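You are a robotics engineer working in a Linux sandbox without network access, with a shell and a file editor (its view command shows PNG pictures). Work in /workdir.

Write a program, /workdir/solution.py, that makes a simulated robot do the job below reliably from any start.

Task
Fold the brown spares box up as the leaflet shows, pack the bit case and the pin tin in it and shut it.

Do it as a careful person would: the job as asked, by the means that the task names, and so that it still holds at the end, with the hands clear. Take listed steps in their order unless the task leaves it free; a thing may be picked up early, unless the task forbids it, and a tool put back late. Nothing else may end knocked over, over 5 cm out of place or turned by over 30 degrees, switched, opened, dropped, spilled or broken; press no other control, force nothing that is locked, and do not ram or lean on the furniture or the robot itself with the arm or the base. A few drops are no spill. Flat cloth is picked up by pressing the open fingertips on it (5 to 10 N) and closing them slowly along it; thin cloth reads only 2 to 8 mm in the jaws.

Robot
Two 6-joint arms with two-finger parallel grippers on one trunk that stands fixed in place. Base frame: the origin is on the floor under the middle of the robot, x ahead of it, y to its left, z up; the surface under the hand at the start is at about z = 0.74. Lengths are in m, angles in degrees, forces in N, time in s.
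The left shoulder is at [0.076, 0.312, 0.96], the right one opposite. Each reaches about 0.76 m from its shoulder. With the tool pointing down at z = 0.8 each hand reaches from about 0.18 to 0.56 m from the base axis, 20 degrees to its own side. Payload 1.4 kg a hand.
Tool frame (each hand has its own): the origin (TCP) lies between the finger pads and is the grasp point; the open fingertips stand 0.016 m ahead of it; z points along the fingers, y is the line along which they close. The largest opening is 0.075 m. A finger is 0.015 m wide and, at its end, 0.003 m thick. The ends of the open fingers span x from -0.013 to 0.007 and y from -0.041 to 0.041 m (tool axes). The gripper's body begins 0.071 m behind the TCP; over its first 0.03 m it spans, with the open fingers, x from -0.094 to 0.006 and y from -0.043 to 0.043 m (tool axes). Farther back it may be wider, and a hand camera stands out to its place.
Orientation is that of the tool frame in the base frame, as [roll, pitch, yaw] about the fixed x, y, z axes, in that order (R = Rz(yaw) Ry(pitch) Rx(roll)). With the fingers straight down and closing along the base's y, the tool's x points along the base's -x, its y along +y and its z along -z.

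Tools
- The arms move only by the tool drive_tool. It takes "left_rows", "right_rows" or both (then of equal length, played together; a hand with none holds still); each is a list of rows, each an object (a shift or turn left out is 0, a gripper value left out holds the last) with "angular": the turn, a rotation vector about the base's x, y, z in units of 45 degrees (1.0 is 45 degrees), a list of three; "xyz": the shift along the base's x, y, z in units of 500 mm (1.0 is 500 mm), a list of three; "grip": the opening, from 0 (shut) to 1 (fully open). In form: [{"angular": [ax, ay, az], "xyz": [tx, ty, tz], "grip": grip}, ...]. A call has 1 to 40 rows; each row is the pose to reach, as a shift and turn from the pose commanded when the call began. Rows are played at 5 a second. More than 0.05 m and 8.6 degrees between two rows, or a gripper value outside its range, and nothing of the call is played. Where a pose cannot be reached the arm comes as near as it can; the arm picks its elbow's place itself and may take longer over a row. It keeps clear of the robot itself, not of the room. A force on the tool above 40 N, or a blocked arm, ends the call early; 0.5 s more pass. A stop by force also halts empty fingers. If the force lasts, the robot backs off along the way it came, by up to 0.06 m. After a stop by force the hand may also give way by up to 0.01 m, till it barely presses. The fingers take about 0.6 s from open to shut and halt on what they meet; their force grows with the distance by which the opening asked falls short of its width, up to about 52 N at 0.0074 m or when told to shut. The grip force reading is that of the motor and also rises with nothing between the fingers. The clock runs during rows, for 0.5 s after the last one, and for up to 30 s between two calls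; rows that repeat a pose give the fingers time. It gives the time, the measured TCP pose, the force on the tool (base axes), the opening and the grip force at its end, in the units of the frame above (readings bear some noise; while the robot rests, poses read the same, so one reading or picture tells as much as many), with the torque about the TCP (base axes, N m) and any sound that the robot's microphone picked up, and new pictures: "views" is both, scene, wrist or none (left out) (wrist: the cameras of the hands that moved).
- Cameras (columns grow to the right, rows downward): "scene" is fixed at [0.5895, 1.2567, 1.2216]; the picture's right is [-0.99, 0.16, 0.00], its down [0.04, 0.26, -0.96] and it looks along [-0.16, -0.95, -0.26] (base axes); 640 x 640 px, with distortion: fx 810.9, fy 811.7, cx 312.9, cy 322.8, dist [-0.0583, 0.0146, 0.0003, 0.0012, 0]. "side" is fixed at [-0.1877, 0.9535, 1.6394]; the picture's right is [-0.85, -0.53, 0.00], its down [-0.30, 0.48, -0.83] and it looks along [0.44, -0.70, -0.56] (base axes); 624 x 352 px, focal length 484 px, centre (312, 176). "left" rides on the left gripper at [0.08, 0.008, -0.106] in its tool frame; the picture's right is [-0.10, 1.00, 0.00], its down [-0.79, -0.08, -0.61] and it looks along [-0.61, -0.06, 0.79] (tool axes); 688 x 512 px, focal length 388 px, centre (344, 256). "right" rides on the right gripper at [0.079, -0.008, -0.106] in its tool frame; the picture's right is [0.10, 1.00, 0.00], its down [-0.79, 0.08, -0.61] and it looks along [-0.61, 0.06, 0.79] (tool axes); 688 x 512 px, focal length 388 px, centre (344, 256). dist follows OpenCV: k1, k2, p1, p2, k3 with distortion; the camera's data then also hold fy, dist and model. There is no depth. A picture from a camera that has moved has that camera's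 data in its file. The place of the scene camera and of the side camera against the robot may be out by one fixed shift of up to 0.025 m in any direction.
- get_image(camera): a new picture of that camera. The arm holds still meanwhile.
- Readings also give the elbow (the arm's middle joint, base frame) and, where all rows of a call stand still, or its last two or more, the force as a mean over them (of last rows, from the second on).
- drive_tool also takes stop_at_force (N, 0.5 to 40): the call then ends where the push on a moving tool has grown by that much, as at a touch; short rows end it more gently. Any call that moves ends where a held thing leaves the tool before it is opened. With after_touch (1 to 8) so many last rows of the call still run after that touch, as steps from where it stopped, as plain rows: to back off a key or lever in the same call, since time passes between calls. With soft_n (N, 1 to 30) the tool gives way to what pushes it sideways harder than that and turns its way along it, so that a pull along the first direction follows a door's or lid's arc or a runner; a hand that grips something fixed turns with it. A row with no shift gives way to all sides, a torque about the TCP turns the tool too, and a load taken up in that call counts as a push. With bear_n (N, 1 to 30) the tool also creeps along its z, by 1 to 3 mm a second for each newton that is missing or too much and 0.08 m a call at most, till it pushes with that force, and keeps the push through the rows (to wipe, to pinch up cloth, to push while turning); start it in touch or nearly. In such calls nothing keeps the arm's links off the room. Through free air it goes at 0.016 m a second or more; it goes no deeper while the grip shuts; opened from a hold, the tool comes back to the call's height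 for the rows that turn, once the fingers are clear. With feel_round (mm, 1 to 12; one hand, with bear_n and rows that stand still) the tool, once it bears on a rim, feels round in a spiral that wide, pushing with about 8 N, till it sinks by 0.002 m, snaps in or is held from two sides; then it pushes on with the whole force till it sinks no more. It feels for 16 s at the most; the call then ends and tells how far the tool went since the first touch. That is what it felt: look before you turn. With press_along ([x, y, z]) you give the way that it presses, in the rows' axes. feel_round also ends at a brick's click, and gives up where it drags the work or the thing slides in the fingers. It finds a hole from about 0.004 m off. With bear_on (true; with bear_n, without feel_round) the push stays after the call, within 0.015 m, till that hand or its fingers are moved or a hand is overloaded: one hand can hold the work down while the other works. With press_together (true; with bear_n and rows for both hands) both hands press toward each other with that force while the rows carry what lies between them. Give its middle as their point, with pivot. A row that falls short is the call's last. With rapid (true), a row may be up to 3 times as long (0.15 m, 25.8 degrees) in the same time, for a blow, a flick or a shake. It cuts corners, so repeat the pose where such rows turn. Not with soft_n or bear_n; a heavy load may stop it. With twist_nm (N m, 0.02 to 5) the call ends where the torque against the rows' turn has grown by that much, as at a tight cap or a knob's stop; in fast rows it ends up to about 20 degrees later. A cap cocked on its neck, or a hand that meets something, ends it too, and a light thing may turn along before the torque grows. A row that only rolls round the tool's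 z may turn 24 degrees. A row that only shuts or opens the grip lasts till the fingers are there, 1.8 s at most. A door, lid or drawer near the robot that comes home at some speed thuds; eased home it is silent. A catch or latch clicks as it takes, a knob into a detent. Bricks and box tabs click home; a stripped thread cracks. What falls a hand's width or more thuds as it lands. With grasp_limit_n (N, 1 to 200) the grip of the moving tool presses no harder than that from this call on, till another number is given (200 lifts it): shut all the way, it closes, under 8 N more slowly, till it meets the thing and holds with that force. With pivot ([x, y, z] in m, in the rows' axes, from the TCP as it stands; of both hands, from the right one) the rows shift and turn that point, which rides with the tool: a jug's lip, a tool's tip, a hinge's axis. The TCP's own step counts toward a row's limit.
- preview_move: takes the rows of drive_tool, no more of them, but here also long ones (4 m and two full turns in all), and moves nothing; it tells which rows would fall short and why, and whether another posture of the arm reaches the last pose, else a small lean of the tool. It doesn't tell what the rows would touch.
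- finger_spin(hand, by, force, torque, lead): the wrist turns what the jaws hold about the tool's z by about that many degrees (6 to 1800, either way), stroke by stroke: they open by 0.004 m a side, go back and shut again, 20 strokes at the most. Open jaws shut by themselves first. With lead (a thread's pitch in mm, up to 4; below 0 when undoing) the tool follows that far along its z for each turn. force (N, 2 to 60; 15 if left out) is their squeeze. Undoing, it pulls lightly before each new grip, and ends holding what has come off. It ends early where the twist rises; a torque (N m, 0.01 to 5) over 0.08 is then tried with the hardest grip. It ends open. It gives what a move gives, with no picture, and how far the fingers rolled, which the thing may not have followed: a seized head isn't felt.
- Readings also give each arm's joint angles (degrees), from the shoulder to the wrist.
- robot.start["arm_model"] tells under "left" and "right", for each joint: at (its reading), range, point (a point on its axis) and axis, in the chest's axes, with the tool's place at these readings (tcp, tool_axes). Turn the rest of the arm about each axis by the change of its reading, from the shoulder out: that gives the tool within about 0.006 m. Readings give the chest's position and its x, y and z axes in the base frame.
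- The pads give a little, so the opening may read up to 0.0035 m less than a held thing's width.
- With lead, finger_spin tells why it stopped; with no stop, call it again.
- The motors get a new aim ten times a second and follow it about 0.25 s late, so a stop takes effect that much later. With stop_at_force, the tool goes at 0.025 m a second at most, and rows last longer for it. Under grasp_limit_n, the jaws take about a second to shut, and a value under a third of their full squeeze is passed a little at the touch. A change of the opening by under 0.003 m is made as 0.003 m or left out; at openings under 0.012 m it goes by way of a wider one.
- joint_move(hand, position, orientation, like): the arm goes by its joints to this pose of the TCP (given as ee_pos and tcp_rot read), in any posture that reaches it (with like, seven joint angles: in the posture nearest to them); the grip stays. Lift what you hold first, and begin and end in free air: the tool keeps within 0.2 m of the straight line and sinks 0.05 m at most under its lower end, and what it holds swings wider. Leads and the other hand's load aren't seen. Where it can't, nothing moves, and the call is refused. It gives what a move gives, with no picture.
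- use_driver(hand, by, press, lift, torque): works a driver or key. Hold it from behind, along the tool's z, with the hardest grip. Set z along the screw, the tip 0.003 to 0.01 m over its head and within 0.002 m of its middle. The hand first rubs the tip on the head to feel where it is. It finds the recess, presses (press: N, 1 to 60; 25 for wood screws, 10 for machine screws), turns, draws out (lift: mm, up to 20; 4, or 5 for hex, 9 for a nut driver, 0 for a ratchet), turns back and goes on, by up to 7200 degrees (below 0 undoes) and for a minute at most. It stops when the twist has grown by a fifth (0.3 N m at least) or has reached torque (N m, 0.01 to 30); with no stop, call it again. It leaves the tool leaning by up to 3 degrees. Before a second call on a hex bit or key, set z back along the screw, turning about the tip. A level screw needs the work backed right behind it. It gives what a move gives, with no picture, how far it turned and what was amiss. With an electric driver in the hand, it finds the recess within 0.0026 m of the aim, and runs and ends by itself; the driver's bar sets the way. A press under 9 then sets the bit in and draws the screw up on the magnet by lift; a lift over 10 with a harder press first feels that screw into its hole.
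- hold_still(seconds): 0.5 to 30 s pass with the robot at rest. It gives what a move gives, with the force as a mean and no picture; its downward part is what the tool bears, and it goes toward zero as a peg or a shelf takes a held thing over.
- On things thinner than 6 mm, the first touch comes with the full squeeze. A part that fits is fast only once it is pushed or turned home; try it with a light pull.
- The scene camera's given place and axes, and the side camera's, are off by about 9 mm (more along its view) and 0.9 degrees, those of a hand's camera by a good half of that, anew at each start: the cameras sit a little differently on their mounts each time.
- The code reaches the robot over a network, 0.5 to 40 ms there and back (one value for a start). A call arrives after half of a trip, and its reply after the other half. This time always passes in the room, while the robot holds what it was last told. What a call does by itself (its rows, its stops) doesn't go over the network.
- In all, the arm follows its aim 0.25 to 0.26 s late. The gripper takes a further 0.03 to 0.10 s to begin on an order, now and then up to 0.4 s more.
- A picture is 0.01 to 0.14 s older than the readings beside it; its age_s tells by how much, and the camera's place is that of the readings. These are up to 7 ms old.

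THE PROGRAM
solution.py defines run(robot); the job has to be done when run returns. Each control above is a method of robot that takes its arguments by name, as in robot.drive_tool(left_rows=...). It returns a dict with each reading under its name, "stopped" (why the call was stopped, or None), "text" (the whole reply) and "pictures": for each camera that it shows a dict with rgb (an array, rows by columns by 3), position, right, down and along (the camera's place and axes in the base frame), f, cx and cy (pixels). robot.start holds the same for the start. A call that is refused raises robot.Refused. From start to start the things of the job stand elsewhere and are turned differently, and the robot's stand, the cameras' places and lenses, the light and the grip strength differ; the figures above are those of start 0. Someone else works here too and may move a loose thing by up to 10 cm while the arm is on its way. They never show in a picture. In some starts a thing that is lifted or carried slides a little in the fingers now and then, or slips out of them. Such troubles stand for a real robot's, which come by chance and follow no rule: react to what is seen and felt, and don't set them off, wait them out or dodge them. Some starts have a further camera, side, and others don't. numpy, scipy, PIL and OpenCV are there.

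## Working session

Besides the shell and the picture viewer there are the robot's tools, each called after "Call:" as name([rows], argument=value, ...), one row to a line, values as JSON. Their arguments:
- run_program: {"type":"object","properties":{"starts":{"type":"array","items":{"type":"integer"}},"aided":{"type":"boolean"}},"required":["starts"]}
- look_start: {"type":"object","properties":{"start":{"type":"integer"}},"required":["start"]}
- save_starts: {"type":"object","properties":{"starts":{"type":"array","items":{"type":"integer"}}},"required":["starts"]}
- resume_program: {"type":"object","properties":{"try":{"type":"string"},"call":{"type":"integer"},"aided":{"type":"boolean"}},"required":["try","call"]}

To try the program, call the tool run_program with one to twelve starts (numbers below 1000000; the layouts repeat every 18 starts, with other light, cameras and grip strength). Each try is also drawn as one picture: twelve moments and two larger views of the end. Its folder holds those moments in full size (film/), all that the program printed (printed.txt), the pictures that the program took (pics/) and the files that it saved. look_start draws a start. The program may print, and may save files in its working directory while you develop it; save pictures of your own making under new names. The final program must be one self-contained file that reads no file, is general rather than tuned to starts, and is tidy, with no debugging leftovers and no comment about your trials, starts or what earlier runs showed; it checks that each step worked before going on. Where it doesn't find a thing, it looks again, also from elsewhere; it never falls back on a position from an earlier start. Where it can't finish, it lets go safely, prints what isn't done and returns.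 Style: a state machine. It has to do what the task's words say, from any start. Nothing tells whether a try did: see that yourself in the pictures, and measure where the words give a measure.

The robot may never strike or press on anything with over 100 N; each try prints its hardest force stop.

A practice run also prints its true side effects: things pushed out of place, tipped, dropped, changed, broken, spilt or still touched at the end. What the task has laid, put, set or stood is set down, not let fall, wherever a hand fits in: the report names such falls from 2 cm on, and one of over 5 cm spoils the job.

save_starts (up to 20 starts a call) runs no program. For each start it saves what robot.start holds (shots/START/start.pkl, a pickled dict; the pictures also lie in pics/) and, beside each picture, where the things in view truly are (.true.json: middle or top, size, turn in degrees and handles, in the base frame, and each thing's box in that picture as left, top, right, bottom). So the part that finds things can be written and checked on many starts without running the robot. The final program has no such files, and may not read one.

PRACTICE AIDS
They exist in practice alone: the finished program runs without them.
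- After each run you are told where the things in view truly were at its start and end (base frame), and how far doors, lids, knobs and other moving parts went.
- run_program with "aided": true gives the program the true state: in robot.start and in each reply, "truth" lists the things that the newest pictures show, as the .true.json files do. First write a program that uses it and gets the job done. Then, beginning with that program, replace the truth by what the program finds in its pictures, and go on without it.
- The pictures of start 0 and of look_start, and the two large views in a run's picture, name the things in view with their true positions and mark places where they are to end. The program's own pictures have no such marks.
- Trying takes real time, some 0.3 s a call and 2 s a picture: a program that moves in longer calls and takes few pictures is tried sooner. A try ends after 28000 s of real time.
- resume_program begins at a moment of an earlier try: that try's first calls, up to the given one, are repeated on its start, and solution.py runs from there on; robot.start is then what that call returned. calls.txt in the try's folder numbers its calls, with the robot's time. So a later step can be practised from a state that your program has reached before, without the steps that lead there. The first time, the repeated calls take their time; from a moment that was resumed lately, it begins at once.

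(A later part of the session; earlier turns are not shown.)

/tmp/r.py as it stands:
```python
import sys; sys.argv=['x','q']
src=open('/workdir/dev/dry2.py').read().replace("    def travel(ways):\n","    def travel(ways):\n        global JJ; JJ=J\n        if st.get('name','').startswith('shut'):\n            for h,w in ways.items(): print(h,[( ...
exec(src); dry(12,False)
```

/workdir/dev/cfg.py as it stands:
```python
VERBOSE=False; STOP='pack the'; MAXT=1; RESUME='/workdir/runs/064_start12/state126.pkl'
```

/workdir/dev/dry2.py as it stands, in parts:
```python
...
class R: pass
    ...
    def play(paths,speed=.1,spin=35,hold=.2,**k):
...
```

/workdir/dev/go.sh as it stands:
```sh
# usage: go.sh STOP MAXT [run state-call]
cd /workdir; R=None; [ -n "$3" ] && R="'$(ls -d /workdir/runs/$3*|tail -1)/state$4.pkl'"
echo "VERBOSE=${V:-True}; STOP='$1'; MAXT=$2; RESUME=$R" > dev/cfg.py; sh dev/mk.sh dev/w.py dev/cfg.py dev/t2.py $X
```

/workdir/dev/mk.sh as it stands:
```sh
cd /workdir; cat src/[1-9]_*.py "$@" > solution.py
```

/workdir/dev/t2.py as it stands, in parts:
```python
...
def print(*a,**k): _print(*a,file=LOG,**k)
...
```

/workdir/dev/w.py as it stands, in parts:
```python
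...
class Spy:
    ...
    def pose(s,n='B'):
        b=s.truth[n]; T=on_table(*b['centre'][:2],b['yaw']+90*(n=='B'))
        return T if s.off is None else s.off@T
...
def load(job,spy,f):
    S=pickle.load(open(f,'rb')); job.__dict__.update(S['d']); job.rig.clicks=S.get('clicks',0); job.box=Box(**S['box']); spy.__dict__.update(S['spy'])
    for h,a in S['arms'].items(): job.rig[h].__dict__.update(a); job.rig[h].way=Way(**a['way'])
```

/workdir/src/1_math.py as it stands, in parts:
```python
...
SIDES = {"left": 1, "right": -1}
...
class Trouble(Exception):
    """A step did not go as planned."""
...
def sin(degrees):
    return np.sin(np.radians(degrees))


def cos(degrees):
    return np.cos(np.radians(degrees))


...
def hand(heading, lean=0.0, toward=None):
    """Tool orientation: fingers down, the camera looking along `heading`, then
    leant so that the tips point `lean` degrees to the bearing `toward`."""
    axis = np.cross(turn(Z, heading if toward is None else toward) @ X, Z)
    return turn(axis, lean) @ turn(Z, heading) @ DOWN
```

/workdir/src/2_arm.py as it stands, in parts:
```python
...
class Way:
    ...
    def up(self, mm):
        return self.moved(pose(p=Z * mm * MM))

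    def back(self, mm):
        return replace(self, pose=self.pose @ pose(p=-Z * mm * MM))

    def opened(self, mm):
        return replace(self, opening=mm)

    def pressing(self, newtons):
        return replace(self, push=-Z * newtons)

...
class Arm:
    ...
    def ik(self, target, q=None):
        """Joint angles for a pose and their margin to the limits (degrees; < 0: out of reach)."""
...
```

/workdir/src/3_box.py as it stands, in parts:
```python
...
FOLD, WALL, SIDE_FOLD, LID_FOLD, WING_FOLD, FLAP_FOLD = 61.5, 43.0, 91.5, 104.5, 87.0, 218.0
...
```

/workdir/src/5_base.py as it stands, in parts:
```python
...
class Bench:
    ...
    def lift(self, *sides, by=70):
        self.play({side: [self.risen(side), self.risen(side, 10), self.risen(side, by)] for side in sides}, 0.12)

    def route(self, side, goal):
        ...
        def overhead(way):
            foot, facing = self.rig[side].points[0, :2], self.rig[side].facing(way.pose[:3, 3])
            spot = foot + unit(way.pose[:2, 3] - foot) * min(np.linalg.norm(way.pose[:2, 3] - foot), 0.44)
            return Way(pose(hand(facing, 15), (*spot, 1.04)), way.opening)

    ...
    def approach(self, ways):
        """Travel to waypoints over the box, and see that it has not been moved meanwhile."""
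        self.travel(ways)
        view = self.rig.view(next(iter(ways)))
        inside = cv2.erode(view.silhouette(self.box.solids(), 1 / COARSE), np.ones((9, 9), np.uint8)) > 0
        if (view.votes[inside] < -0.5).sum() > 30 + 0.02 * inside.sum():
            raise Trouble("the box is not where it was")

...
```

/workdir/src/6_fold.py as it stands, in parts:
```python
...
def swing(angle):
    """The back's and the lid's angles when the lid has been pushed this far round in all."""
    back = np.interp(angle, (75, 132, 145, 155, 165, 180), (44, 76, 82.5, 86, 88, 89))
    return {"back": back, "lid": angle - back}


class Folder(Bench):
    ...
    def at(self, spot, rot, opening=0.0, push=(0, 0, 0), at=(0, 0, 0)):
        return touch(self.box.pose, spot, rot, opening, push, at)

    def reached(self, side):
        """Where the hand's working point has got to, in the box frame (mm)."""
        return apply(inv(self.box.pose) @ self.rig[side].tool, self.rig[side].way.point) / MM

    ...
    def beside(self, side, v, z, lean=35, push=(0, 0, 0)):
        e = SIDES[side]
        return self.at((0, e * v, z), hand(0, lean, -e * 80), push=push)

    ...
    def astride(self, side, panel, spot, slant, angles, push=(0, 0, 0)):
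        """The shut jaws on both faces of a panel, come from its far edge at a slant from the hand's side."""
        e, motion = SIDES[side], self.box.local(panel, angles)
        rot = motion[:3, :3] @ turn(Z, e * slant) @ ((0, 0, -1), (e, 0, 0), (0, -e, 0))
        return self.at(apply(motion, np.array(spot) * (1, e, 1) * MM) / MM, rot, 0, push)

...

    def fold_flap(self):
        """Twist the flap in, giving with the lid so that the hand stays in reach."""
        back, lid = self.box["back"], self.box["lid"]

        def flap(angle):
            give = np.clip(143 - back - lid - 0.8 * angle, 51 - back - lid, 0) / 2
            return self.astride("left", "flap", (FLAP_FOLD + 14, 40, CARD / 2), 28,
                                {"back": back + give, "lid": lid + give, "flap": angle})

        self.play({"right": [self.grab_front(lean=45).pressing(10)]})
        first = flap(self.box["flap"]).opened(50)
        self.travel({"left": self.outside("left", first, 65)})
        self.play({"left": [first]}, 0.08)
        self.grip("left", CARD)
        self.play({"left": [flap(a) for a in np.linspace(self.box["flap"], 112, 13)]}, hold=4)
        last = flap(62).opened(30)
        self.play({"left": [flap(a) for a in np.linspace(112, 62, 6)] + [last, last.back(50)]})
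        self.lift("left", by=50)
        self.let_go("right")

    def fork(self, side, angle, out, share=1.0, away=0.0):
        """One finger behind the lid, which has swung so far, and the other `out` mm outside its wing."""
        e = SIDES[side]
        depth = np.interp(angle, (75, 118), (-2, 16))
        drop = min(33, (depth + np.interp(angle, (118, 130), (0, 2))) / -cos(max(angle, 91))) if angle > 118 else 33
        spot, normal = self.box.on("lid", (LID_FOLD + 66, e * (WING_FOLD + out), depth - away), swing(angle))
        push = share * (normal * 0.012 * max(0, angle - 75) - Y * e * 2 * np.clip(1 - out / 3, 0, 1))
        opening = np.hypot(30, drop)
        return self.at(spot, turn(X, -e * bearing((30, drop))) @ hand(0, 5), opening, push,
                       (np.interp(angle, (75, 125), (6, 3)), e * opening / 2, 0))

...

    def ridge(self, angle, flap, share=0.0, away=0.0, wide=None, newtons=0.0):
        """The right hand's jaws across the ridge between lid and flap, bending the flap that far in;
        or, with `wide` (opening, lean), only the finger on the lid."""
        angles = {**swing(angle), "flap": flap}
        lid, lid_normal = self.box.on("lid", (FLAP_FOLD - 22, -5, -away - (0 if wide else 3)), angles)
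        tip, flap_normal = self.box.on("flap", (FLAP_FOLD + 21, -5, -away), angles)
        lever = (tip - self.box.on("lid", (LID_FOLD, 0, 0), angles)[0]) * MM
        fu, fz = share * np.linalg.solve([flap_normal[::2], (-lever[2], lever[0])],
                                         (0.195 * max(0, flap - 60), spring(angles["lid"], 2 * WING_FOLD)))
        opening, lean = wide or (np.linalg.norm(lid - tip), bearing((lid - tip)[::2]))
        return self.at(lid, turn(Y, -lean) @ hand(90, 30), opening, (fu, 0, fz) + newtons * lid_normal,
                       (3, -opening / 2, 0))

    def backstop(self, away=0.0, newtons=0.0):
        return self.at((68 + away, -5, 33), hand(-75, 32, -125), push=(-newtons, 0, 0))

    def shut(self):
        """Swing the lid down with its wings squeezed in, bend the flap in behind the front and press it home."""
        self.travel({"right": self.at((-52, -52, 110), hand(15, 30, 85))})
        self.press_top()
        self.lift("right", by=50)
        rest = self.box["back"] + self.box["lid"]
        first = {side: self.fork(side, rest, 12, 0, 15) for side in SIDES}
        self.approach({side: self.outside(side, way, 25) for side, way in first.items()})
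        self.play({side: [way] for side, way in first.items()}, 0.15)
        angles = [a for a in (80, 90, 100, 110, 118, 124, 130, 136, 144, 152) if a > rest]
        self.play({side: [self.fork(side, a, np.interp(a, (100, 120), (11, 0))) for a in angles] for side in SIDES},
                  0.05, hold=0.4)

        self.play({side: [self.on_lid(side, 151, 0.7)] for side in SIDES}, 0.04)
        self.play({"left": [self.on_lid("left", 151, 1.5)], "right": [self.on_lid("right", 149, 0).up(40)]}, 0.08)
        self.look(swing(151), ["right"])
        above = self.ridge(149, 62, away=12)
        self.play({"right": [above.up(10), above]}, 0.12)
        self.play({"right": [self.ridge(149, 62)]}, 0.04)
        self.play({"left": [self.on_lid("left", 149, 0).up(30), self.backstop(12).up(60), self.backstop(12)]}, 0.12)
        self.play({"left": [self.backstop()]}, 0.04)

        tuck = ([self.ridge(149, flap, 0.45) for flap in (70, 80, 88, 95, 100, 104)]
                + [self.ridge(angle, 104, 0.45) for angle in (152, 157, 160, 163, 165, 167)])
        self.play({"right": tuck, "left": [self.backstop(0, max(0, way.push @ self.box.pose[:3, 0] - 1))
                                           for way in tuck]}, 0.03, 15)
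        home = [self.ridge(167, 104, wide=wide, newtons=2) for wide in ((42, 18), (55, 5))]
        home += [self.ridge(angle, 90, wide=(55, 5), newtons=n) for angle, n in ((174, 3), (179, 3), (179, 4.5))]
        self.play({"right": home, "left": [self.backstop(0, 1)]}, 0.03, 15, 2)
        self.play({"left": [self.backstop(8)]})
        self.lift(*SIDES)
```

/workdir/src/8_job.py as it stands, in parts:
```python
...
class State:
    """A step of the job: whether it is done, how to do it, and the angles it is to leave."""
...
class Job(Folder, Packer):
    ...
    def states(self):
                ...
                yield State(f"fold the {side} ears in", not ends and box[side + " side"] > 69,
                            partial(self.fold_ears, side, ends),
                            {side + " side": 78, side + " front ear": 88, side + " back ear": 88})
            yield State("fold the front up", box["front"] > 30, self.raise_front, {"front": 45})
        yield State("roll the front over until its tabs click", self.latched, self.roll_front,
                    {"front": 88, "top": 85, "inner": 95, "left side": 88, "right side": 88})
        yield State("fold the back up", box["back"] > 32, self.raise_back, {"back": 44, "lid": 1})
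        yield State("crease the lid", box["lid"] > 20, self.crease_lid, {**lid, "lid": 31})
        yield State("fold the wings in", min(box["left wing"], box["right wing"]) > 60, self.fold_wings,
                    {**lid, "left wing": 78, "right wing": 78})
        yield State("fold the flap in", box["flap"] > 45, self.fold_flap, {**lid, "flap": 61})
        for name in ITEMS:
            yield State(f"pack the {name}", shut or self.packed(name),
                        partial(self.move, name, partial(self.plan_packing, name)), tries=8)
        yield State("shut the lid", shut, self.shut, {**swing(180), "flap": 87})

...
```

```bash
cd /workdir; cat > /tmp/a.py <<'E'
import sys; sys.argv=['x','q']
exec(open('/workdir/dev/dry2.py').read())
r=R(); r.start=pickle.load(open('/workdir/shots/12/start.pkl','rb')); J=Job(r); A=J.rig['right']
print(A.points[0],np.degrees(A.limits))
for z in (1.0,1.04):
  for rad in (.15,.2,.25,.3,.35,.4,.44,.5):
    print(z,rad,[ (round(A.ik(pose(hand(20,l),(*(A.points[0,:2]+rad*np.array([cos(20),sin(20)])),z)))[1])) for l in (0,8,15,22,30,40)])
E
python3 /tmp/a.py; python3 /tmp/r.py
```

```text
[ 0.1 -0.3  0.9] [[-148.  173.]
 [ -88.  118.]
 [   2.  175.]
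 [ -88.   88.]
 [   2.  178.]
 [-118.  118.]]
1.0 0.15 [5, 10, 14, 18, 22, 27]
1.0 0.2 [8, 14, 19, 24, 30, 37]
1.0 0.25 [8, 15, 22, 28, 36, 45]
1.0 0.3 [6, 15, 22, 30, 39, 51]
1.0 0.35 [1, 12, 21, 30, 40, 54]
1.0 0.4 [-11, 5, 17, 27, 39, 54]
1.0 0.44 [-90, -11, 10, 23, 37, 53]
1.0 0.5 [-90, -90, -90, 7, 29, 49]
1.04 0.15 [-3, 1, 6, 10, 15, 21]
1.04 0.2 [-1, 5, 10, 16, 22, 30]
1.04 0.25 [-1, 6, 13, 19, 27, 37]
1.04 0.3 [-4, 5, 13, 21, 30, 42]
1.04 0.35 [-11, 1, 11, 21, 31, 45]
1.04 0.4 [-90, -9, 6, 18, 30, 45]
1.04 0.44 [-90, -90, -8, 12, 27, 44]
1.04 0.5 [-90, -90, -90, -90, 16, 39]
12  move the pin tin out of  carry left [350. 370.] 14 rm=4#4 vias 4 t43 cpu0.4
12 !! roll the front over unti  air=29#6 deck=-6#7 gap=26#20 vias 0 t317 cpu0.2
12 !! crease the lid  air=22#14 deck=-5#4 vias 0 t388 cpu0.2
12 !! pack the bit case carry right [ 350. -110.] -147 deck=17#3 easel=10#3 vias 0 t482 cpu0.3
12  pack the bit case carry right [339.3  50.3] -173 deck=27#3 vias 0 t497 cpu0.2
12  pack the pin tin carry left [330.5 121.7] 7 deck=17#3 rm=8#4 vias 4 t518 cpu0.4
right [(array([326., -25., 924.]), 30), (array([288.,  18., 864.]), 61)] 0.07202904659774567 0.06056278111092028
left [(array([326., 198., 924.]), 31), (array([ 449.,  221., 1040.]), 6), (array([449., 221., 858.]), 41)] 0.09805481461324404 0.008272376824539547
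right [(array([288.,  18., 858.]), 62), (array([ 288.,   18., 1040.]), 7), (array([ 426.,  -55., 1040.]), -8), (array([479., -19., 858.]), 43)] 0.008333283476531506 0.00827237682453956
right [(array([351.,  -4., 890.]), 52), (array([326., -25., 924.]), 30)] 0.08105584233999252 0.07197860301286035
left [(array([414.,  98., 890.]), 15), (array([326., 198., 924.]), 31)] 0.09393671591291186 0.12340951084808709
right [(array([279.,  66., 890.]), 58), (array([326., -25., 924.]), 30)] 0.08105584233999252 0.12077741584763824
12 !! shut the lid  air=8#5 deck=6#15 easel=15#5 gap=30#19 lm=6#5 rm=-8#5 vias 3 t568 cpu0.7
```

```bash
cd /workdir; sed -i 's/return Way(pose(hand(facing, 15), (\*spot, 1.04)), way.opening)/return Way(pose(hand(facing, 25), (*spot, 1.04)), way.opening)/' src/5_base.py; python3 /tmp/r.py | tail -8; python3 dev/dry2.py q 0 14 15 11 2>&1 | cut -c1-170
```

```text
12  pack the bit case carry right [339.3  50.3] -173 deck=27#3 vias 0 t497 cpu0.3
12  pack the pin tin carry left [330.5 121.7] 7 deck=17#3 vias 4 t518 cpu0.4
right [(array([326., -25., 924.]), 30), (array([288.,  18., 864.]), 61)] 0.07202904659774567 0.06056278111092028
left [(array([326., 198., 924.]), 31), (array([ 449.,  221., 1040.]), 23), (array([449., 221., 858.]), 41)] 0.09805481461324404 0.008272376824539547
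right [(array([288.,  18., 858.]), 62), (array([ 426.,  -55., 1040.]), 18), (array([479., -19., 858.]), 43)] 0.008333283476531506 0.00827237682453956
right [(array([351.,  -4., 890.]), 52), (array([326., -25., 924.]), 30)] 0.08105584233999252 0.07197860301286035
left [(array([414.,  98., 890.]), 15), (array([326., 198., 924.]), 31)] 0.09393671591291186 0.12340951084808709
right [(array([279.,  66., 890.]), 58), (array([326., -25., 924.]), 30)] 0.08105584233999252 0.12077741584763824
0  move the pin tin out of  carry left [350. 370.] 14  vias 0 t14 cpu0.3
0 !! roll the front over unti  air=29#6 deck=-6#7 gap=26#20 vias 0 t308 cpu0.3
0 !! crease the lid  air=22#14 deck=-5#4 vias 0 t378 cpu0.2
0  pack the bit case tow right [ 350. -110.] deck=4#3 wall=-55#2 vias 0 t473 cpu0.9
0  pack the bit case carry right [339.3  50.3] -173 deck=27#3 vias 0 t489 cpu0.3
0  pack the pin tin carry left [330.5 121.7] 7 deck=17#3 vias 0 t507 cpu0.3
14  move the pin tin out of  carry left [350. 370.] 14  vias 2 t37 cpu0.3
14 !! roll the front over unti  air=29#6 deck=-6#7 gap=26#20 vias 0 t311 cpu0.3
14 !! crease the lid  air=22#14 deck=-5#4 vias 0 t382 cpu0.2
14 !! pack the bit case tow right [ 350. -110.] deck=6#3 easel=11#2 vias 0 t474 cpu0.9
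14  pack the bit case carry right [339.3  50.3] -173 deck=27#3 vias 0 t489 cpu0.3
14  pack the pin tin carry left [330.5 121.7] 7 deck=17#3 vias 0 t507 cpu0.3
15 !! move the bit case out of tow right [ 570. -150.] easel=6#4 wall=13#3 vias 4 t14 cpu1.8
15  move the pin tin out of  tow left [350. 370.]  vias 0 t48 cpu0.8
15 !! roll the front over unti  air=29#6 deck=-6#7 gap=26#20 vias 0 t322 cpu0.3
15 !! crease the lid  air=22#14 deck=-5#4 vias 0 t392 cpu0.2
15  pack the bit case tow right [ 350. -110.] easel=24#3 wall=14#2 vias 0 t487 cpu0.9
15  pack the bit case carry right [339.3  50.3] -173 deck=27#3 vias 0 t504 cpu0.3
15  pack the pin tin carry left [330.5 121.7] -173 deck=17#3 vias 0 t520 cpu0.3
11  move the pin tin out of  tow left [490. 430.] wall=-27#2 vias 0 t14 cpu1.2
11 !! roll the front over unti  air=29#6 deck=-6#7 gap=26#20 vias 0 t346 cpu0.3
11 !! crease the lid  air=22#14 deck=-5#4 vias 0 t416 cpu0.2
11  pack the bit case tow right [ 350. -110.] deck=7#3 wall=-1#2 vias 0 t510 cpu0.8
11  pack the bit case carry right [339.3  50.3] 7 deck=27#3 vias 0 t526 cpu0.2
11  pack the pin tin carry left [330.5 121.7] 7 deck=18#3 vias 1 t548 cpu0.4
```

```bash
cd /workdir; V=False sh dev/go.sh '' 1 075 284
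```

```text
(no output)
```

Call:
resume_program(try="075_start12", call=284, aided=true)

```text
start 12: the program ran to its end; ended at 694 s after 65 calls; force stops 0; side effects: none; picture: runs/076_start12/film.png
truly, at the start (base frame, m): brown spares box middle [0.295, 0.058, 0.741], turned -96.0 degrees; bit case middle [0.466, -0.145, 0.749], turned 157.0 degrees; brown spares box inside top [0.297, 0.058, 0.743], turned -96.0 degrees; pin tin middle [0.35, 0.321, 0.749], turned 86.0 degrees; box leaflet middle [0.427, -0.424, 0.873], turned -83.0 degrees; brown spares box left side middle [0.307, 0.17, 0.741], turned to 0.0 degrees (shut 90.0, open 0.0); brown spares box left back ear middle [0.389, 0.162, 0.741], turned to 0.0 degrees (shut 90.0, open 0.0); brown spares box left front ear middle [0.222, 0.179, 0.741], turned to -0.0 degrees (shut 90.0, open 0.0); brown spares box left lid wing middle [0.469, 0.143, 0.741], turned to 0.0 degrees (shut 90.0, open 0.0); brown spares box back wall middle [0.378, 0.049, 0.741], turned to -0.0 degrees (shut 90.0, open 0.0); brown spares box front wall middle [0.212, 0.066, 0.741], turned to -0.0 degrees (shut 90.0, open 0.0); brown spares box lid middle [0.456, 0.041, 0.741], turned to -0.0 degrees (shut 90.0, open 0.0); brown spares box wall top middle [0.188, 0.069, 0.741], turned to -0.0 degrees (shut 90.0, open 0.0); brown spares box inner wall middle [0.163, 0.072, 0.741], turned to 0.0 degrees (shut 90.0, open 0.0); brown spares box lid flap middle [0.529, 0.034, 0.741], turned to 0.0 degrees (shut 90.0, open 0.0); brown spares box right side middle [0.284, -0.055, 0.741], turned to 0.0 degrees (shut 90.0, open 0.0)
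truly, at the end (base frame, m): brown spares box middle [0.26, 0.007, 0.741], turned -132.0 degrees; bit case middle [0.239, -0.021, 0.752], turned 139.0 degrees; brown spares box inside top [0.261, 0.006, 0.743], turned -132.0 degrees; pin tin middle [0.29, 0.033, 0.752], turned -42.0 degrees; brown spares box left lid wing middle [0.4, 0.005, 0.826], turned to 74.4 degrees (shut 90.0, open 0.0); brown spares box left side middle [0.321, 0.076, 0.763], turned to 88.5 degrees (shut 90.0, open 0.0); brown spares box left back ear middle [0.349, 0.019, 0.764], turned to 89.7 degrees (shut 90.0, open 0.0); brown spares box wall top middle [0.216, 0.046, 0.785], turned to 76.3 degrees (shut 90.0, open 0.0); brown spares box left front ear middle [0.26, 0.094, 0.764], turned to 89.5 degrees (shut 90.0, open 0.0); brown spares box inner wall middle [0.219, 0.043, 0.765], turned to 102.4 degrees (shut 90.0, open 0.0); brown spares box lid middle [0.349, -0.072, 0.818], turned to 32.8 degrees (shut 90.0, open 0.0); brown spares box front wall middle [0.214, 0.048, 0.763], turned to 89.5 degrees (shut 90.0, open 0.0); brown spares box lid flap middle [0.357, -0.079, 0.883], turned to 63.3 degrees (shut 90.0, open 0.0); brown spares box right front ear middle [0.173, -0.003, 0.764], turned to 89.5 degrees (shut 90.0, open 0.0); brown spares box back wall middle [0.32, -0.046, 0.754], turned to 34.2 degrees (shut 90.0, open 0.0); brown spares box right side middle [0.199, -0.062, 0.763], turned to 88.5 degrees (shut 90.0, open 0.0)
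truly, parts that move: brown spares box left side turns from 90 (shut) to 0 (open) degrees: 0 at the start, 0 to 92.1 on the way, 88.5 at the end; brown spares box left back ear turns from 90 (shut) to 0 (open) degrees: 0 at the start, -1.3 to 160.1 on the way, 89.7 at the end; brown spares box left front ear turns from 90 (shut) to 0 (open) degrees: -0 at the start, -1.3 to 149.8 on the way, 89.5 at the end; brown spares box left lid wing turns from 90 (shut) to 0 (open) degrees: 0 at the start, -0.4 to 135.3 on the way, 74.4 at the end; brown spares box back wall turns from 90 (shut) to 0 (open) degrees: -0 at the start, -0.5 to 69.2 on the way, 34.2 at the end; brown spares box front wall turns from 90 (shut) to 0 (open) degrees: -0 at the start, -0 to 92.2 on the way, 89.5 at the end; brown spares box lid turns from 90 (shut) to 0 (open) degrees: -0 at the start, -0.2 to 67.6 on the way, 32.8 at the end; brown spares box wall top turns from 90 (shut) to 0 (open) degrees: -0 at the start, -0 to 83.6 on the way, 76.3 at the end
calls 349 real 185 troubles 1   #349 bw=34 llw=74 l=33 box[1 -41 -35]
```

```bash
cd /workdir; cat $(ls -d runs/*|tail -1)/log.txt | cut -c1-170
```

```text
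== #284 t=577 real=0 bc [ 457.6 -151.3] err[ 1.5 -3.9] -2 pt [345.6 370.2] err[-1.4  1.6] -0
pack the bit case
   refine 340 0.96
  #297 t=600 saw [324.8  83.7] 5.9 box[0 1 0]  
== #297 t=600 real=25 bc [ 350.2 -101.7] err[-0.2 -3.1] 0 pt [345.6 370.2] err[-1.4  1.6] -0
pack the bit case
   refine 364 0.98
  #313 t=624 saw [325.5  83.4] 5.4 box[-0 1 1]  
== #313 t=624 real=56 bc [330.  45.] err[-0.5  3.4] -2 pt [345.6 370.2] err[-1.4  1.6] -0
pack the pin tin
   refine 352 0.99
  #329 t=652 saw [325.2  84.4] 6.0 box[-0 0 0]  
== #329 t=652 real=99 bc [331.5  44.3] err[-1.9  4.2] 1 pt [321.7 127.6] err[-1.1  5.2] -2
shut the lid
  #332 r [-52.5 -54.9  45.8] F[ 1  1 17] w0.0/41  box[-0 0 0]
  #334 bw=38 l=34 box[-2 1 0]
  #336 bw=39 box[-4 -7 -5]
  #337 l [-3.2 82.3 64.4] F[1 0 1] w35.9/0 r [  3.6 -79.5  68.5] F[1 0 1] w35.9/0 bw=69 l=46 box[-61 -31 -12]
  #338 l [-3.5 57.9 80.3] F[-1  1  1] w60.1/0 r [  1.  -56.1  82.2] F[0 0 0] w60.5/0 bw=66 l=42 box[-68 -36 -15]
  #339 l [-6.2 58.6 78.7] F[-1  0  1] w60.1/0 bw=58 box[-68 -36 -15]
  #340 bw=46 l=36 box[-68 -36 -15]
   refine 228 0.96
  #341 t=679 saw [261.   42.9] -8.5 box[0 -2 -0] back=40/46 lid=44/36 
  #344 bw=28 llw=75 l=32 box[2 -41 -34]
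  #345 llw=83 l=36 box[2 -41 -34]
  #346 >> None ["right hand out of reach, approached as far as the arm can: row 14 (row 14: the arm would meet the robot's body; short by 0.009 m and 4.0 degrees)"]
  #346 bw=27 llw=91 l=42 box[1 -41 -34]
  trouble: out of reach
  #349 bw=34 llw=74 l=33 box[1 -41 -35]
```

View /workdir/runs/076_start12/film.png

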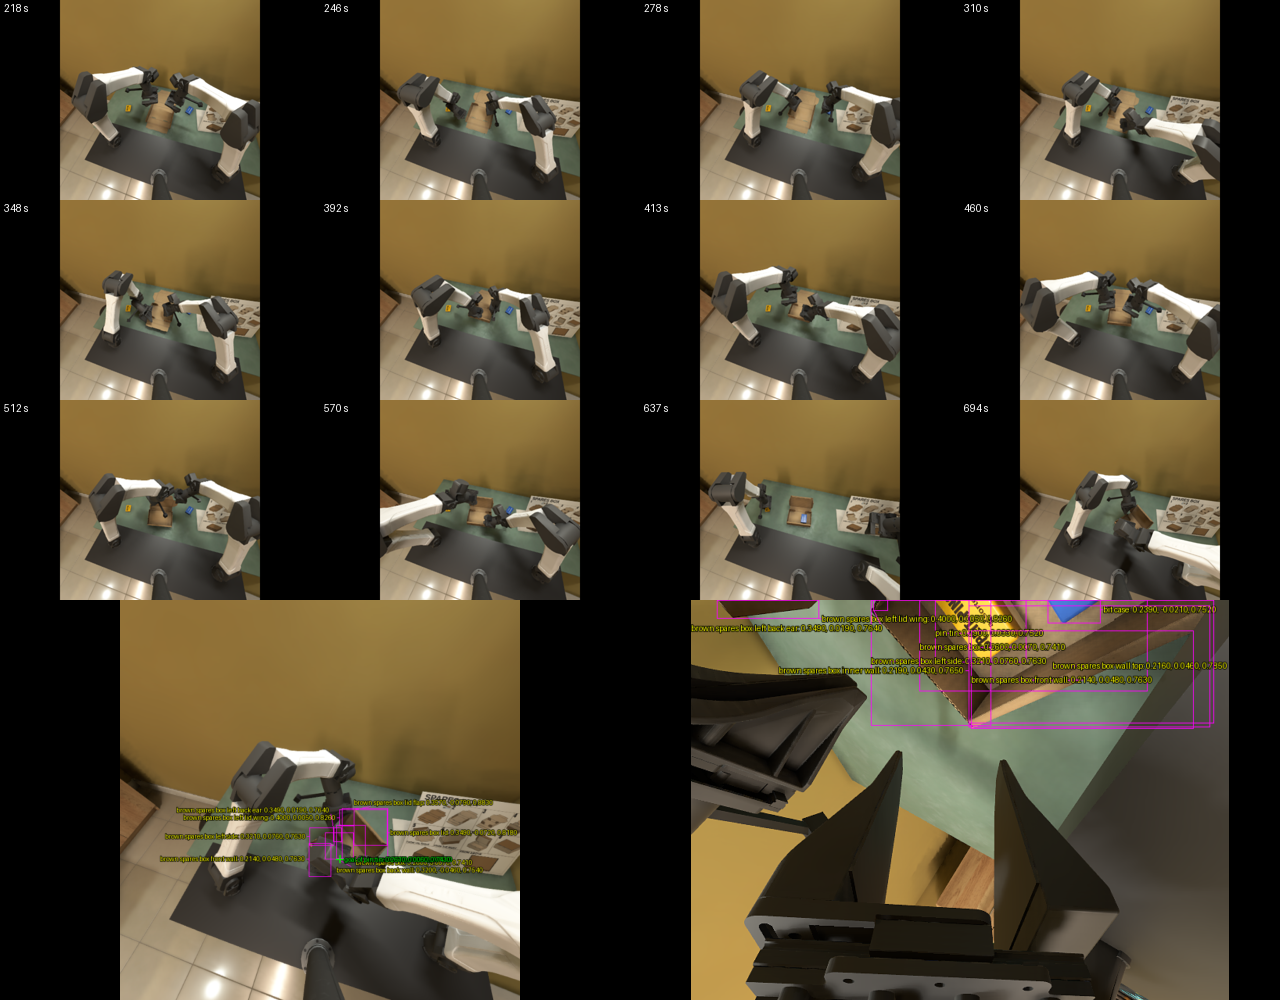

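```bash
cd /workdir; grep -n "^def " dev/steps.py; ls runs/076*/ runs/076*/film runs/076*/pics | head -80; tail -22 runs/076*/calls.txt | cut -c1-160
```

```text
2:def move_item(g,h,name,to,yaw_to=0):
9:def drag(g,goal,f=6):
17:def pinch_lift(g,h,top=24,press=22,grip=15):
32:def fold_side(g,h,wait=4):
41:def fold_ear(g,h,end,wait=3):
51:def press(g,h,u,v,f=18,**k):
53:def sweep(g,h,k,r=54,top=90,wait=4,edge=89):
76:def roll(g,v=36,d=24,out=22):
92:def clamp(g,h,u=15,f=12):
99:def unclamp(g,h):
101:def slide(g,h,goal):
104:def latch(g,v=36,out=22):
118:def up(T,z): return pose(p=(0,0,z))@T
119:def grab(g,h,v=50,lean=35):
123:def spring(a,L=186): return .0046*L/186*(min(a,15)+.35*max(0,a-15))
124:def back_up(g,h='left',r=105,top=115,wait=3,v=108):
139:def slide(g,h,goal):
141:def tilted(B,t): return B@about(np.array([-63,0,0])*MM,Y,-t)
142:def wing_grip(h,obl=45,s=70,r=20):
145:def flap_grip(h,obl=25,v=40,r=14):
148:def back(T,d): return T@pose(p=(0,0,-d))
149:def W(g,h,th,b,l,t=0): return tilted(g.B,t)@panel_pose(h+' wing',{'back':b,'lid':l,h+' wing':th})@wing_grip(h)
150:def take_wing(g,h,b,l,tilt=0):
155:def crease_lid(g,h,b,top=84):
161:def twist_wing(g,h,b,l,top=138,end=84,wait=4):
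164:def leave_wing(g,h,b,l):
166:def twist_flap(g,h,b,l,top=112,wait=4,end=163,obl=15):
175:def release(g,h):
177:def pack(g,h,name,v,lean=15,u=0):
186:def split(T): b=np.interp(T,[87,127,135,145,155,165,180],[44,67,74,81,86,88,89]); return {'back':b,'lid':T-b}
187:def side_forks(g,end=152,s2=66,r=16,dv1=30):
197:def lid_finger(g,h,T,s=75,w=60,lam=30,v=56,f=1.5,gap=0):
200:def ridge(g,T,f,a=22,d=21,v=-5,out=30,gap=0,k=0,Fz=0,w=None,lean=None):
207:def backstop(g,du=0,z=33,f=0,v=-5):
209:def tuck(g,T=149):
runs/076_start12/:
calls.txt
film
film.png
log.txt
pics
printed.txt
solution.py
state284.pkl
state297.pkl
state313.pkl
state329.pkl
view287.pkl
view294.pkl
view296.pkl
view297.pkl
view300.pkl
view310.pkl
view312.pkl
view313.pkl
view316.pkl
view326.pkl
view328.pkl
view329.pkl
view335.pkl
view341.pkl

runs/076_start12/film:
00_218s.png
01_246s.png
02_278s.png
03_310s.png
04_348s.png
05_392s.png
06_413s.png
07_460s.png
08_512s.png
09_570s.png
10_637s.png
11_694s.png

runs/076_start12/pics:
332_right.json
332_right.png
335_right.json
335_right.png
342_right.json
342_right.png
344_left.json
344_left.png
345_right.json
345_right.png
349_right.json
349_right.png
359_right.json
359_right.png
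361_left.json
361_left.png
362_right.json
362_right.png
365_left.json
365_left.png
376_left.json
376_left.png
378_left.json
378_left.png
379_right.json
379_right.png
385_left.json
385_left.png
392_right.json
392_right.png
328 651.9 s get_image
329 652.0 s get_image
330 655.0 s drive_tool
331 656.4 s drive_tool
332 659.3 s drive_tool
333 662.2 s drive_tool
334 667.1 s drive_tool
335 667.1 s get_image
336 668.1 s drive_tool
337 672.8 s drive_tool
338 674.0 s drive_tool
339 675.3 s drive_tool
340 678.7 s drive_tool
341 678.7 s get_image
342 681.1 s drive_tool
343 682.2 s drive_tool
344 686.4 s drive_tool
345 687.5 s drive_tool
346 690.9 s drive_tool
347 691.6 s joint_move
348 692.4 s joint_move
349 694.3 s drive_tool
```

```bash
cd /workdir; sed -n 175,235p dev/steps.py; grep -n "side_forks\|tuck\|split" dev/*.py | grep -v steps.py | head; ls dev; tail -40 runs/060*/log.txt 2>/dev/null | cut -c1-200 || tail -40 runs/060*/printed.txt
```

```text
def release(g,h):
    g.play({h:[(g.B@g.held,0),(None,.035)]},log=False); g.lift(h)
def pack(g,h,name,v,lean=15,u=0):
    e=SIDES[h]; t=g.truth[name]; c=np.array(t['centre'][:2])+[.0083,-.0036]; rad=np.degrees(np.arctan2(c[1]-e*.3,c[0]-.06)); yaw=(t['yaw']-rad+90)%180-90+rad
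    def T(p,yaw,z): R=grip_frame(yaw,lean,yaw); return pose(R,np.r_[p,.74+z]-R@TIP)
    to=apply(g.B,[u*MM,v*MM,0])[:2]; y2=np.degrees(yaw_of(g.B)); via=apply(g.B,[-.02,e*.15,0])[:2]; via2=apply(g.B,[-.02,v*MM,0])[:2]
    g.play({h:[(T(c,yaw,.09),.07),T(c,yaw,.005)]},speed=.2,spin=40,log=False)
    g.play({h:[(None,.03)]},grasp_limit_n=25,hold=4); w=g.arms[h].opening
    g.play({h:[T(c,yaw,.07),T(via,y2,.07),T(via2,y2,.07)]},speed=.15,hold=2)
    g.play({h:[T(to,y2,.04),T(to,y2,.008)]},speed=.08,hold=2)
    g.play({h:[(None,w+.009),(None,w+.009),T(to,y2,.03),T(via2,y2,.07),T(via,y2,.09)]},grasp_limit_n=200)
def split(T): b=np.interp(T,[87,127,135,145,155,165,180],[44,67,74,81,86,88,89]); return {'back':b,'lid':T-b}
def side_forks(g,end=152,s2=66,r=16,dv1=30):
    def P(h,T,dv,f=1,gap=0):
        e=SIDES[h]; M=panel_pose('lid',split(T)); n=M[:3,2]; t=np.radians(T)
        r2=np.interp(T,[87,118],[-2,r]); dz=min(33,(r2+np.interp(T,[118,130],[0,2]))/max(.01,-np.cos(t))) if T>118 else 33
        p=apply(M,np.array([104.5+s2,e*(87+dv),r2-gap])*MM); w=np.hypot(dz,dv1); R=turn(X,-e*np.degrees(np.arctan2(dz,dv1)))@grip_frame(0,5,0)
        F=f*n*max(0,T-87)*.0022/.09/2+[0,-e*2*np.clip(1-dv/3,0,1)*f,0]
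        return (g.B@pose(R,p-R@(TIP+[np.interp(T,[87,125],[.006,.003]),e*w/2*MM,0])),w*MM,F)
    g.play({h:[(pose(p=g.B[:3,1]*e*.05)@P(h,87,12,0,15)[0],.045),P(h,87,12,0,15)] for h,e in SIDES.items()},speed=.15,spin=40)
    for a in ((90,100,110),(118,124),(130,136),(144,end)):
        g.play({h:[P(h,T,np.interp(T,[100,120],[11,0])) for T in a] for h in SIDES},speed=.05,hold=2)
def lid_finger(g,h,T,s=75,w=60,lam=30,v=56,f=1.5,gap=0):
    e=SIDES[h]; M=panel_pose('lid',split(T)); p=apply(M,np.array([104.5+s,e*v,-gap])*MM); R=turn(X,-e*lam)@grip_frame(0,5,0)
    return (g.B@pose(R,p-R@(TIP+[.006,-e*w/2*MM,0])),w*MM,f*M[:3,2])
def ridge(g,T,f,a=22,d=21,v=-5,out=30,gap=0,k=0,Fz=0,w=None,lean=None):
    A={**split(T),'flap':f}; L=panel_pose('lid',A); M=panel_pose('flap',A)
    p1=apply(L,np.array([218-a,v,-gap-(3 if w is None else 0)])*MM); p2=apply(M,np.array([218+d,v,-gap])*MM); D=p1-p2
    r=p2-apply(L,[.1045,0,0]); F=np.linalg.solve([M[[0,2],2],[-r[2],r[0]]],[max(0,f-60)*.0041/d*1000,.0043*(A['lid']-40)])*k
    if w is None: w=np.linalg.norm(D)/MM; lean=np.degrees(np.arctan2(D[2],D[0]))
    R=turn(Y,-lean)@grip_frame(90,out,90); s=np.sign(R[0,1]); g.off={'right':np.array([.003,0,0])}
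    return (g.B@pose(R,p1-R@(TIP+[.003,s*w/2*MM,0])),w*MM,np.array([F[0],0,F[1]])+Fz*L[:3,2])
def backstop(g,du=0,z=33,f=0,v=-5):
    return (g.at((68+du,v,z),-75,32,-125),0,(-f,0,0))
def tuck(g,T=149):
    g.play({h:[lid_finger(g,h,T+2,f=.7)] for h in SIDES},speed=.04)
    a=lid_finger(g,'right',T,f=0); r=ridge(g,T,62,gap=12)
    g.play({'left':[lid_finger(g,'left',T+2,f=1.5)],'right':[(up(a[0],.04),.06)]},speed=.08)
    g.play({'right':[(up(r[0],.01),r[1]),r]},speed=.12,spin=40); g.pic('right')
    g.play({'right':[ridge(g,T,62)]},speed=.04)
    a=lid_finger(g,'left',T,f=0); b=backstop(g,12)
    g.play({'left':[(up(a[0],.03),.06),(up(b[0],.06),0),b]},speed=.12,spin=40); g.pic('left')
    g.play({'left':[backstop(g,0)]},speed=.04)
    for fs in ((70,80),(88,95),(100,104)):
        P=[ridge(g,T,f,k=.45) for f in fs]
        g.play({'right':P,'left':[backstop(g,f=max(0,p[2][0]-1)) for p in P]},speed=.03,spin=15); print(P[-1][2])
    g.pic('right')
    for ts in ((152,157),(160,163),(165,167)):
        P=[ridge(g,t,104,k=.45) for t in ts]
        g.play({'right':P,'left':[backstop(g,f=p[2][0]-1) for p in P]},speed=.03,spin=15)
    g.pic('right')
    g.play({'right':[ridge(g,167,104,w=42,lean=18,Fz=2),ridge(g,167,104,w=55,lean=5,Fz=2)],'left':[backstop(g,f=1)]},speed=.03,spin=15); g.pic('right')
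    g.play({'right':[ridge(g,t,90,w=55,lean=5,Fz=3) for t in (174,180)]+[ridge(g,180,90,w=55,lean=5,Fz=6)]},speed=.03,hold=10); g.pic('right')
    g.off={}; g.play({'left':[backstop(g,8)]},log=False); g.lift('left','right')
dev/e.py:6:    side_forks(g); g.show('scene'); g.save(); g.locate(); g.fine=True
dev/e.py:7:    tuck(g); g.wait(3); g.show('right','scene'); g.save()
dev/mont.py:5:fs=eval(f'fs[{sys.argv[3]}]') if ':' in sys.argv[3] else [fs[int(i)] for i in sys.argv[3].split(',')]
dev/mont.py:11:    cv2.putText(im,f.split('/')[-1][:-4],(3,14),0,0.5,(0,0,255),1); ims.append(im)
dev/ov.py:22:    for n in sys.argv[2].split(','):
dev/t2.py:37:    _print('calls',spy.n,'real',round(time.time()-t0),'troubles',spy.__dict__.get('troubles'),open('log.txt').read().split('\n')[-2][:200])
dev/w.py:16:                extra=[l for l in o['text'].split('\n') if not l.startswith(('t:','left_','right_','chest','head p','left joints allow','right joints allow','stops so far','stopped in'))]
dev/w.py:25:        o=' '.join(''.join(w[0] for w in k[2:].split())+'=%.0f'%t['now'] for k,t in sorted(s.truth.items()) if 'now' in t and abs(t['now']-s.seen.get(k,0))>=1.5)
dev/w.py:30:def short(n): return ''.join(w[0] for w in n.split()) if ' ' in n else n
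dev/x_rig.py:52:            extra=[l for l in o['text'].split('\n') if not l.startswith(('t:','left_','right_','chest','head p','left joints allow','right joints allow','stops so far','stopped in'))]
__pycache__
b.sh
calfit.py
cfg.py
collect.py
d.py
dry.py
dry2.py
e.py
flat.py
go.sh
kin.py
lib0.py
mk.sh
mont.py
off.py
ov.py
p1_math.py
p2_arm.py
p3_box.py
split.py
steps.py
t1.py
t2.py
top.py
w.py
x_rig.py
z.py
```

```bash
cd /workdir; cat dev/split.py; python3 - <<'E'
import re
p='src/6_fold.py'; s=open(p).read()
s=s.replace("first = {side: self.fork(side, rest, 12, 0, 15) for side in SIDES}","first = {side: self.fork(side, rest, 13, 0, 16 + 55 * cos(rest)) for side in SIDES}")
open(p,'w').write(s)
E
python3 dev/dry2.py q 12 | tail -2; python3 dev/ov.py 076 329,335 belief 0.8 2
```

```text
_spy_on=spy_on
def spy_on(job,spy):
    _spy_on(job,spy); p0=job.play
    def play(paths,*a,**k):
        n=max(map(len,paths.values()))
        if n<SPLIT: return p0(paths,*a,**k)
        t=''
        for i in range(0,n,SPLITBY):
            t+=p0({h:p[min(i,len(p)-1):i+SPLITBY] for h,p in paths.items()},*a[:2],**{**k,'hold':0 if i+SPLITBY<n else (a[2] if len(a)>2 else k.get('hold',.2))})
        if SPLITSTOP: raise Stop()
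        return t
    job.play=job.rig.play=play
SPLIT=12;SPLITBY=2;SPLITSTOP=True
12  pack the pin tin carry left [330.5 121.7] 7 deck=17#3 vias 4 t518 cpu0.4
12 !! shut the lid  air=13#5 deck=6#15 easel=9#5 gap=30#19 vias 2 t567 cpu0.4
```

View /tmp/v.png

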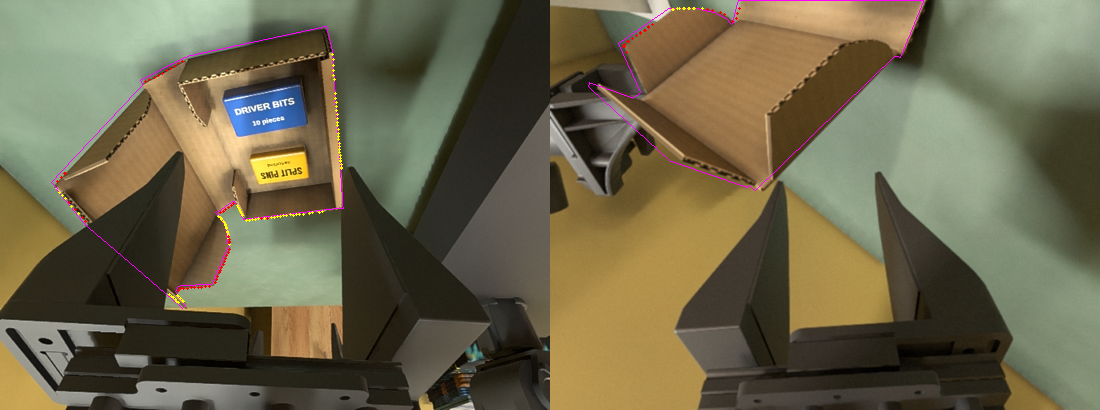

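```bash
cd /workdir; cp src/6_fold.py dev/6_fold_forks.py; python3 - <<'E'
p='src/6_fold.py'; s=open(p).read()
a=s.index("    def fork(self"); b=s.index("    def ridge(self")
s=s[:a]+s[b:]
s=s.replace("    def fold_flap(self):",'''    def square_wings(self):
        """Push both wings inward and squeeze them against the lid, so that they will pass inside the sides."""
        def jaws(side, v, before, behind, newtons):
            return self.astride(side, "lid", (LID_FOLD + 70, v, (before - behind) / 2), 38, None,
                                (0, -SIDES[side] * newtons, 0)).opened(before + behind)

        inward = ((130, 27, 8, 0), (88, 27, 8, 1.5), (80, 25, 2, 3), (68, 22, 0, 3.5), (57, 15, 0, 2))
        outward = ((66, 26, 2, 0), (88, 31, 6, 0), (130, 31, 8, 0))
        self.approach({side: jaws(side, *inward[0]) for side in SIDES})
        self.play({side: [jaws(side, *step) for step in inward] for side in SIDES}, 0.04, hold=3)
        self.play({side: [jaws(side, *step) for step in outward] for side in SIDES}, 0.06)
        self.lift(*SIDES, by=30)

    def fold_flap(self):''')
a=s.index("    def shut(self)"); b=s.index("        tuck = (")
s=s[:a]+'''    def shut(self):
        """Hold the box down by a corner and swing the lid over; then back it from behind,
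        bend the flap in behind the front and press it home."""
        def swinging(angle, away=0.0):
            return self.ridge(angle, 62, away=away, wide=(70, min(0, angle - 90)), newtons=0.02 * (angle - rest))

        rest = self.box["back"] + self.box["lid"]
        corner = self.at((-55, 79, 47), hand(-15, 42, -85))
        self.approach({"left": corner.up(60), "right": swinging(rest, 18).back(60)})
        self.play({"left": [corner.up(8)], "right": [swinging(rest, 18)]})
        self.play({"left": [corner.up(1), corner.pressing(16)]}, 0.05)
        self.play({"right": [swinging(angle) for angle in np.linspace(rest, 149, 9)]}, 0.06, hold=0.4)
        if self.reached("right")[2] > 105:
            raise Trouble("the lid has stuck")
        round_about = [corner, corner.back(60), self.beside("left", 150, 120), self.backstop(12).up(70)]
        self.play({"left": [*round_about, self.backstop(12)]}, 0.12)
        self.play({"left": [self.backstop()], "right": [self.ridge(149, 62, newtons=1)]}, 0.04)
'''+s[b:]
s=s.replace("(75, 132, 145, 155, 165, 180), (44, 76, 82.5, 86, 88, 89)","(73, 132, 145, 155, 165, 180), (40, 75, 82, 86, 88, 89)")
open(p,'w').write(s)
p='src/8_job.py'; s=open(p).read()
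s=s.replace('''        yield State("fold the wings in", min(box["left wing"], box["right wing"]) > 60, self.fold_wings,
                    {**lid, "left wing": 78, "right wing": 78})
''','''        wings = min(box["left wing"], box["right wing"])
        yield State("fold the wings in", wings > 60, self.fold_wings, {**lid, "left wing": 78, "right wing": 78})
        yield State("set the wings square", wings > 85, self.square_wings, {**lid, "left wing": 93, "right wing": 93})
''')
open(p,'w').write(s)
E
python3 dev/dry2.py v 12 | tail -9 | cut -c1-200
```

```text
12 !! crease the lid  air=22#14 deck=-5#4 vias 0 t388 cpu0.2
12 !! fold the wings in  air=21#1 easel=10#1 vias 2 t435 cpu0.4
12 !! set the wings square  air=22#1 easel=12#3 rm=10#5 vias 0 t448 cpu0.2
12  fold the flap in  air=21#5 lm=3#8 vias 0 t480 cpu0.2
12 !! pack the bit case carry right [ 350. -110.] -147 deck=17#3 easel=10#3 vias 0 t495 cpu0.3
12  pack the bit case carry right [339.3  50.3] -173 deck=27#3 vias 0 t510 cpu0.3
12  pack the pin tin carry left [330.5 121.7] 7 deck=17#3 vias 4 t531 cpu0.5
12 !! shut the lid  air=21#1 deck=-31#3 gap=30#11 rm=-90#1 vias 2 t567 cpu0.4
[[204.0, 217.0], [175.0, 224.0], [-101.0, 203.0], [-123.0, 79.0], [-97.0, -133.0], [-10.0, -174.0], [89.0, -151.0], [107.0, -118.0], [204.0, 182.0]]
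```

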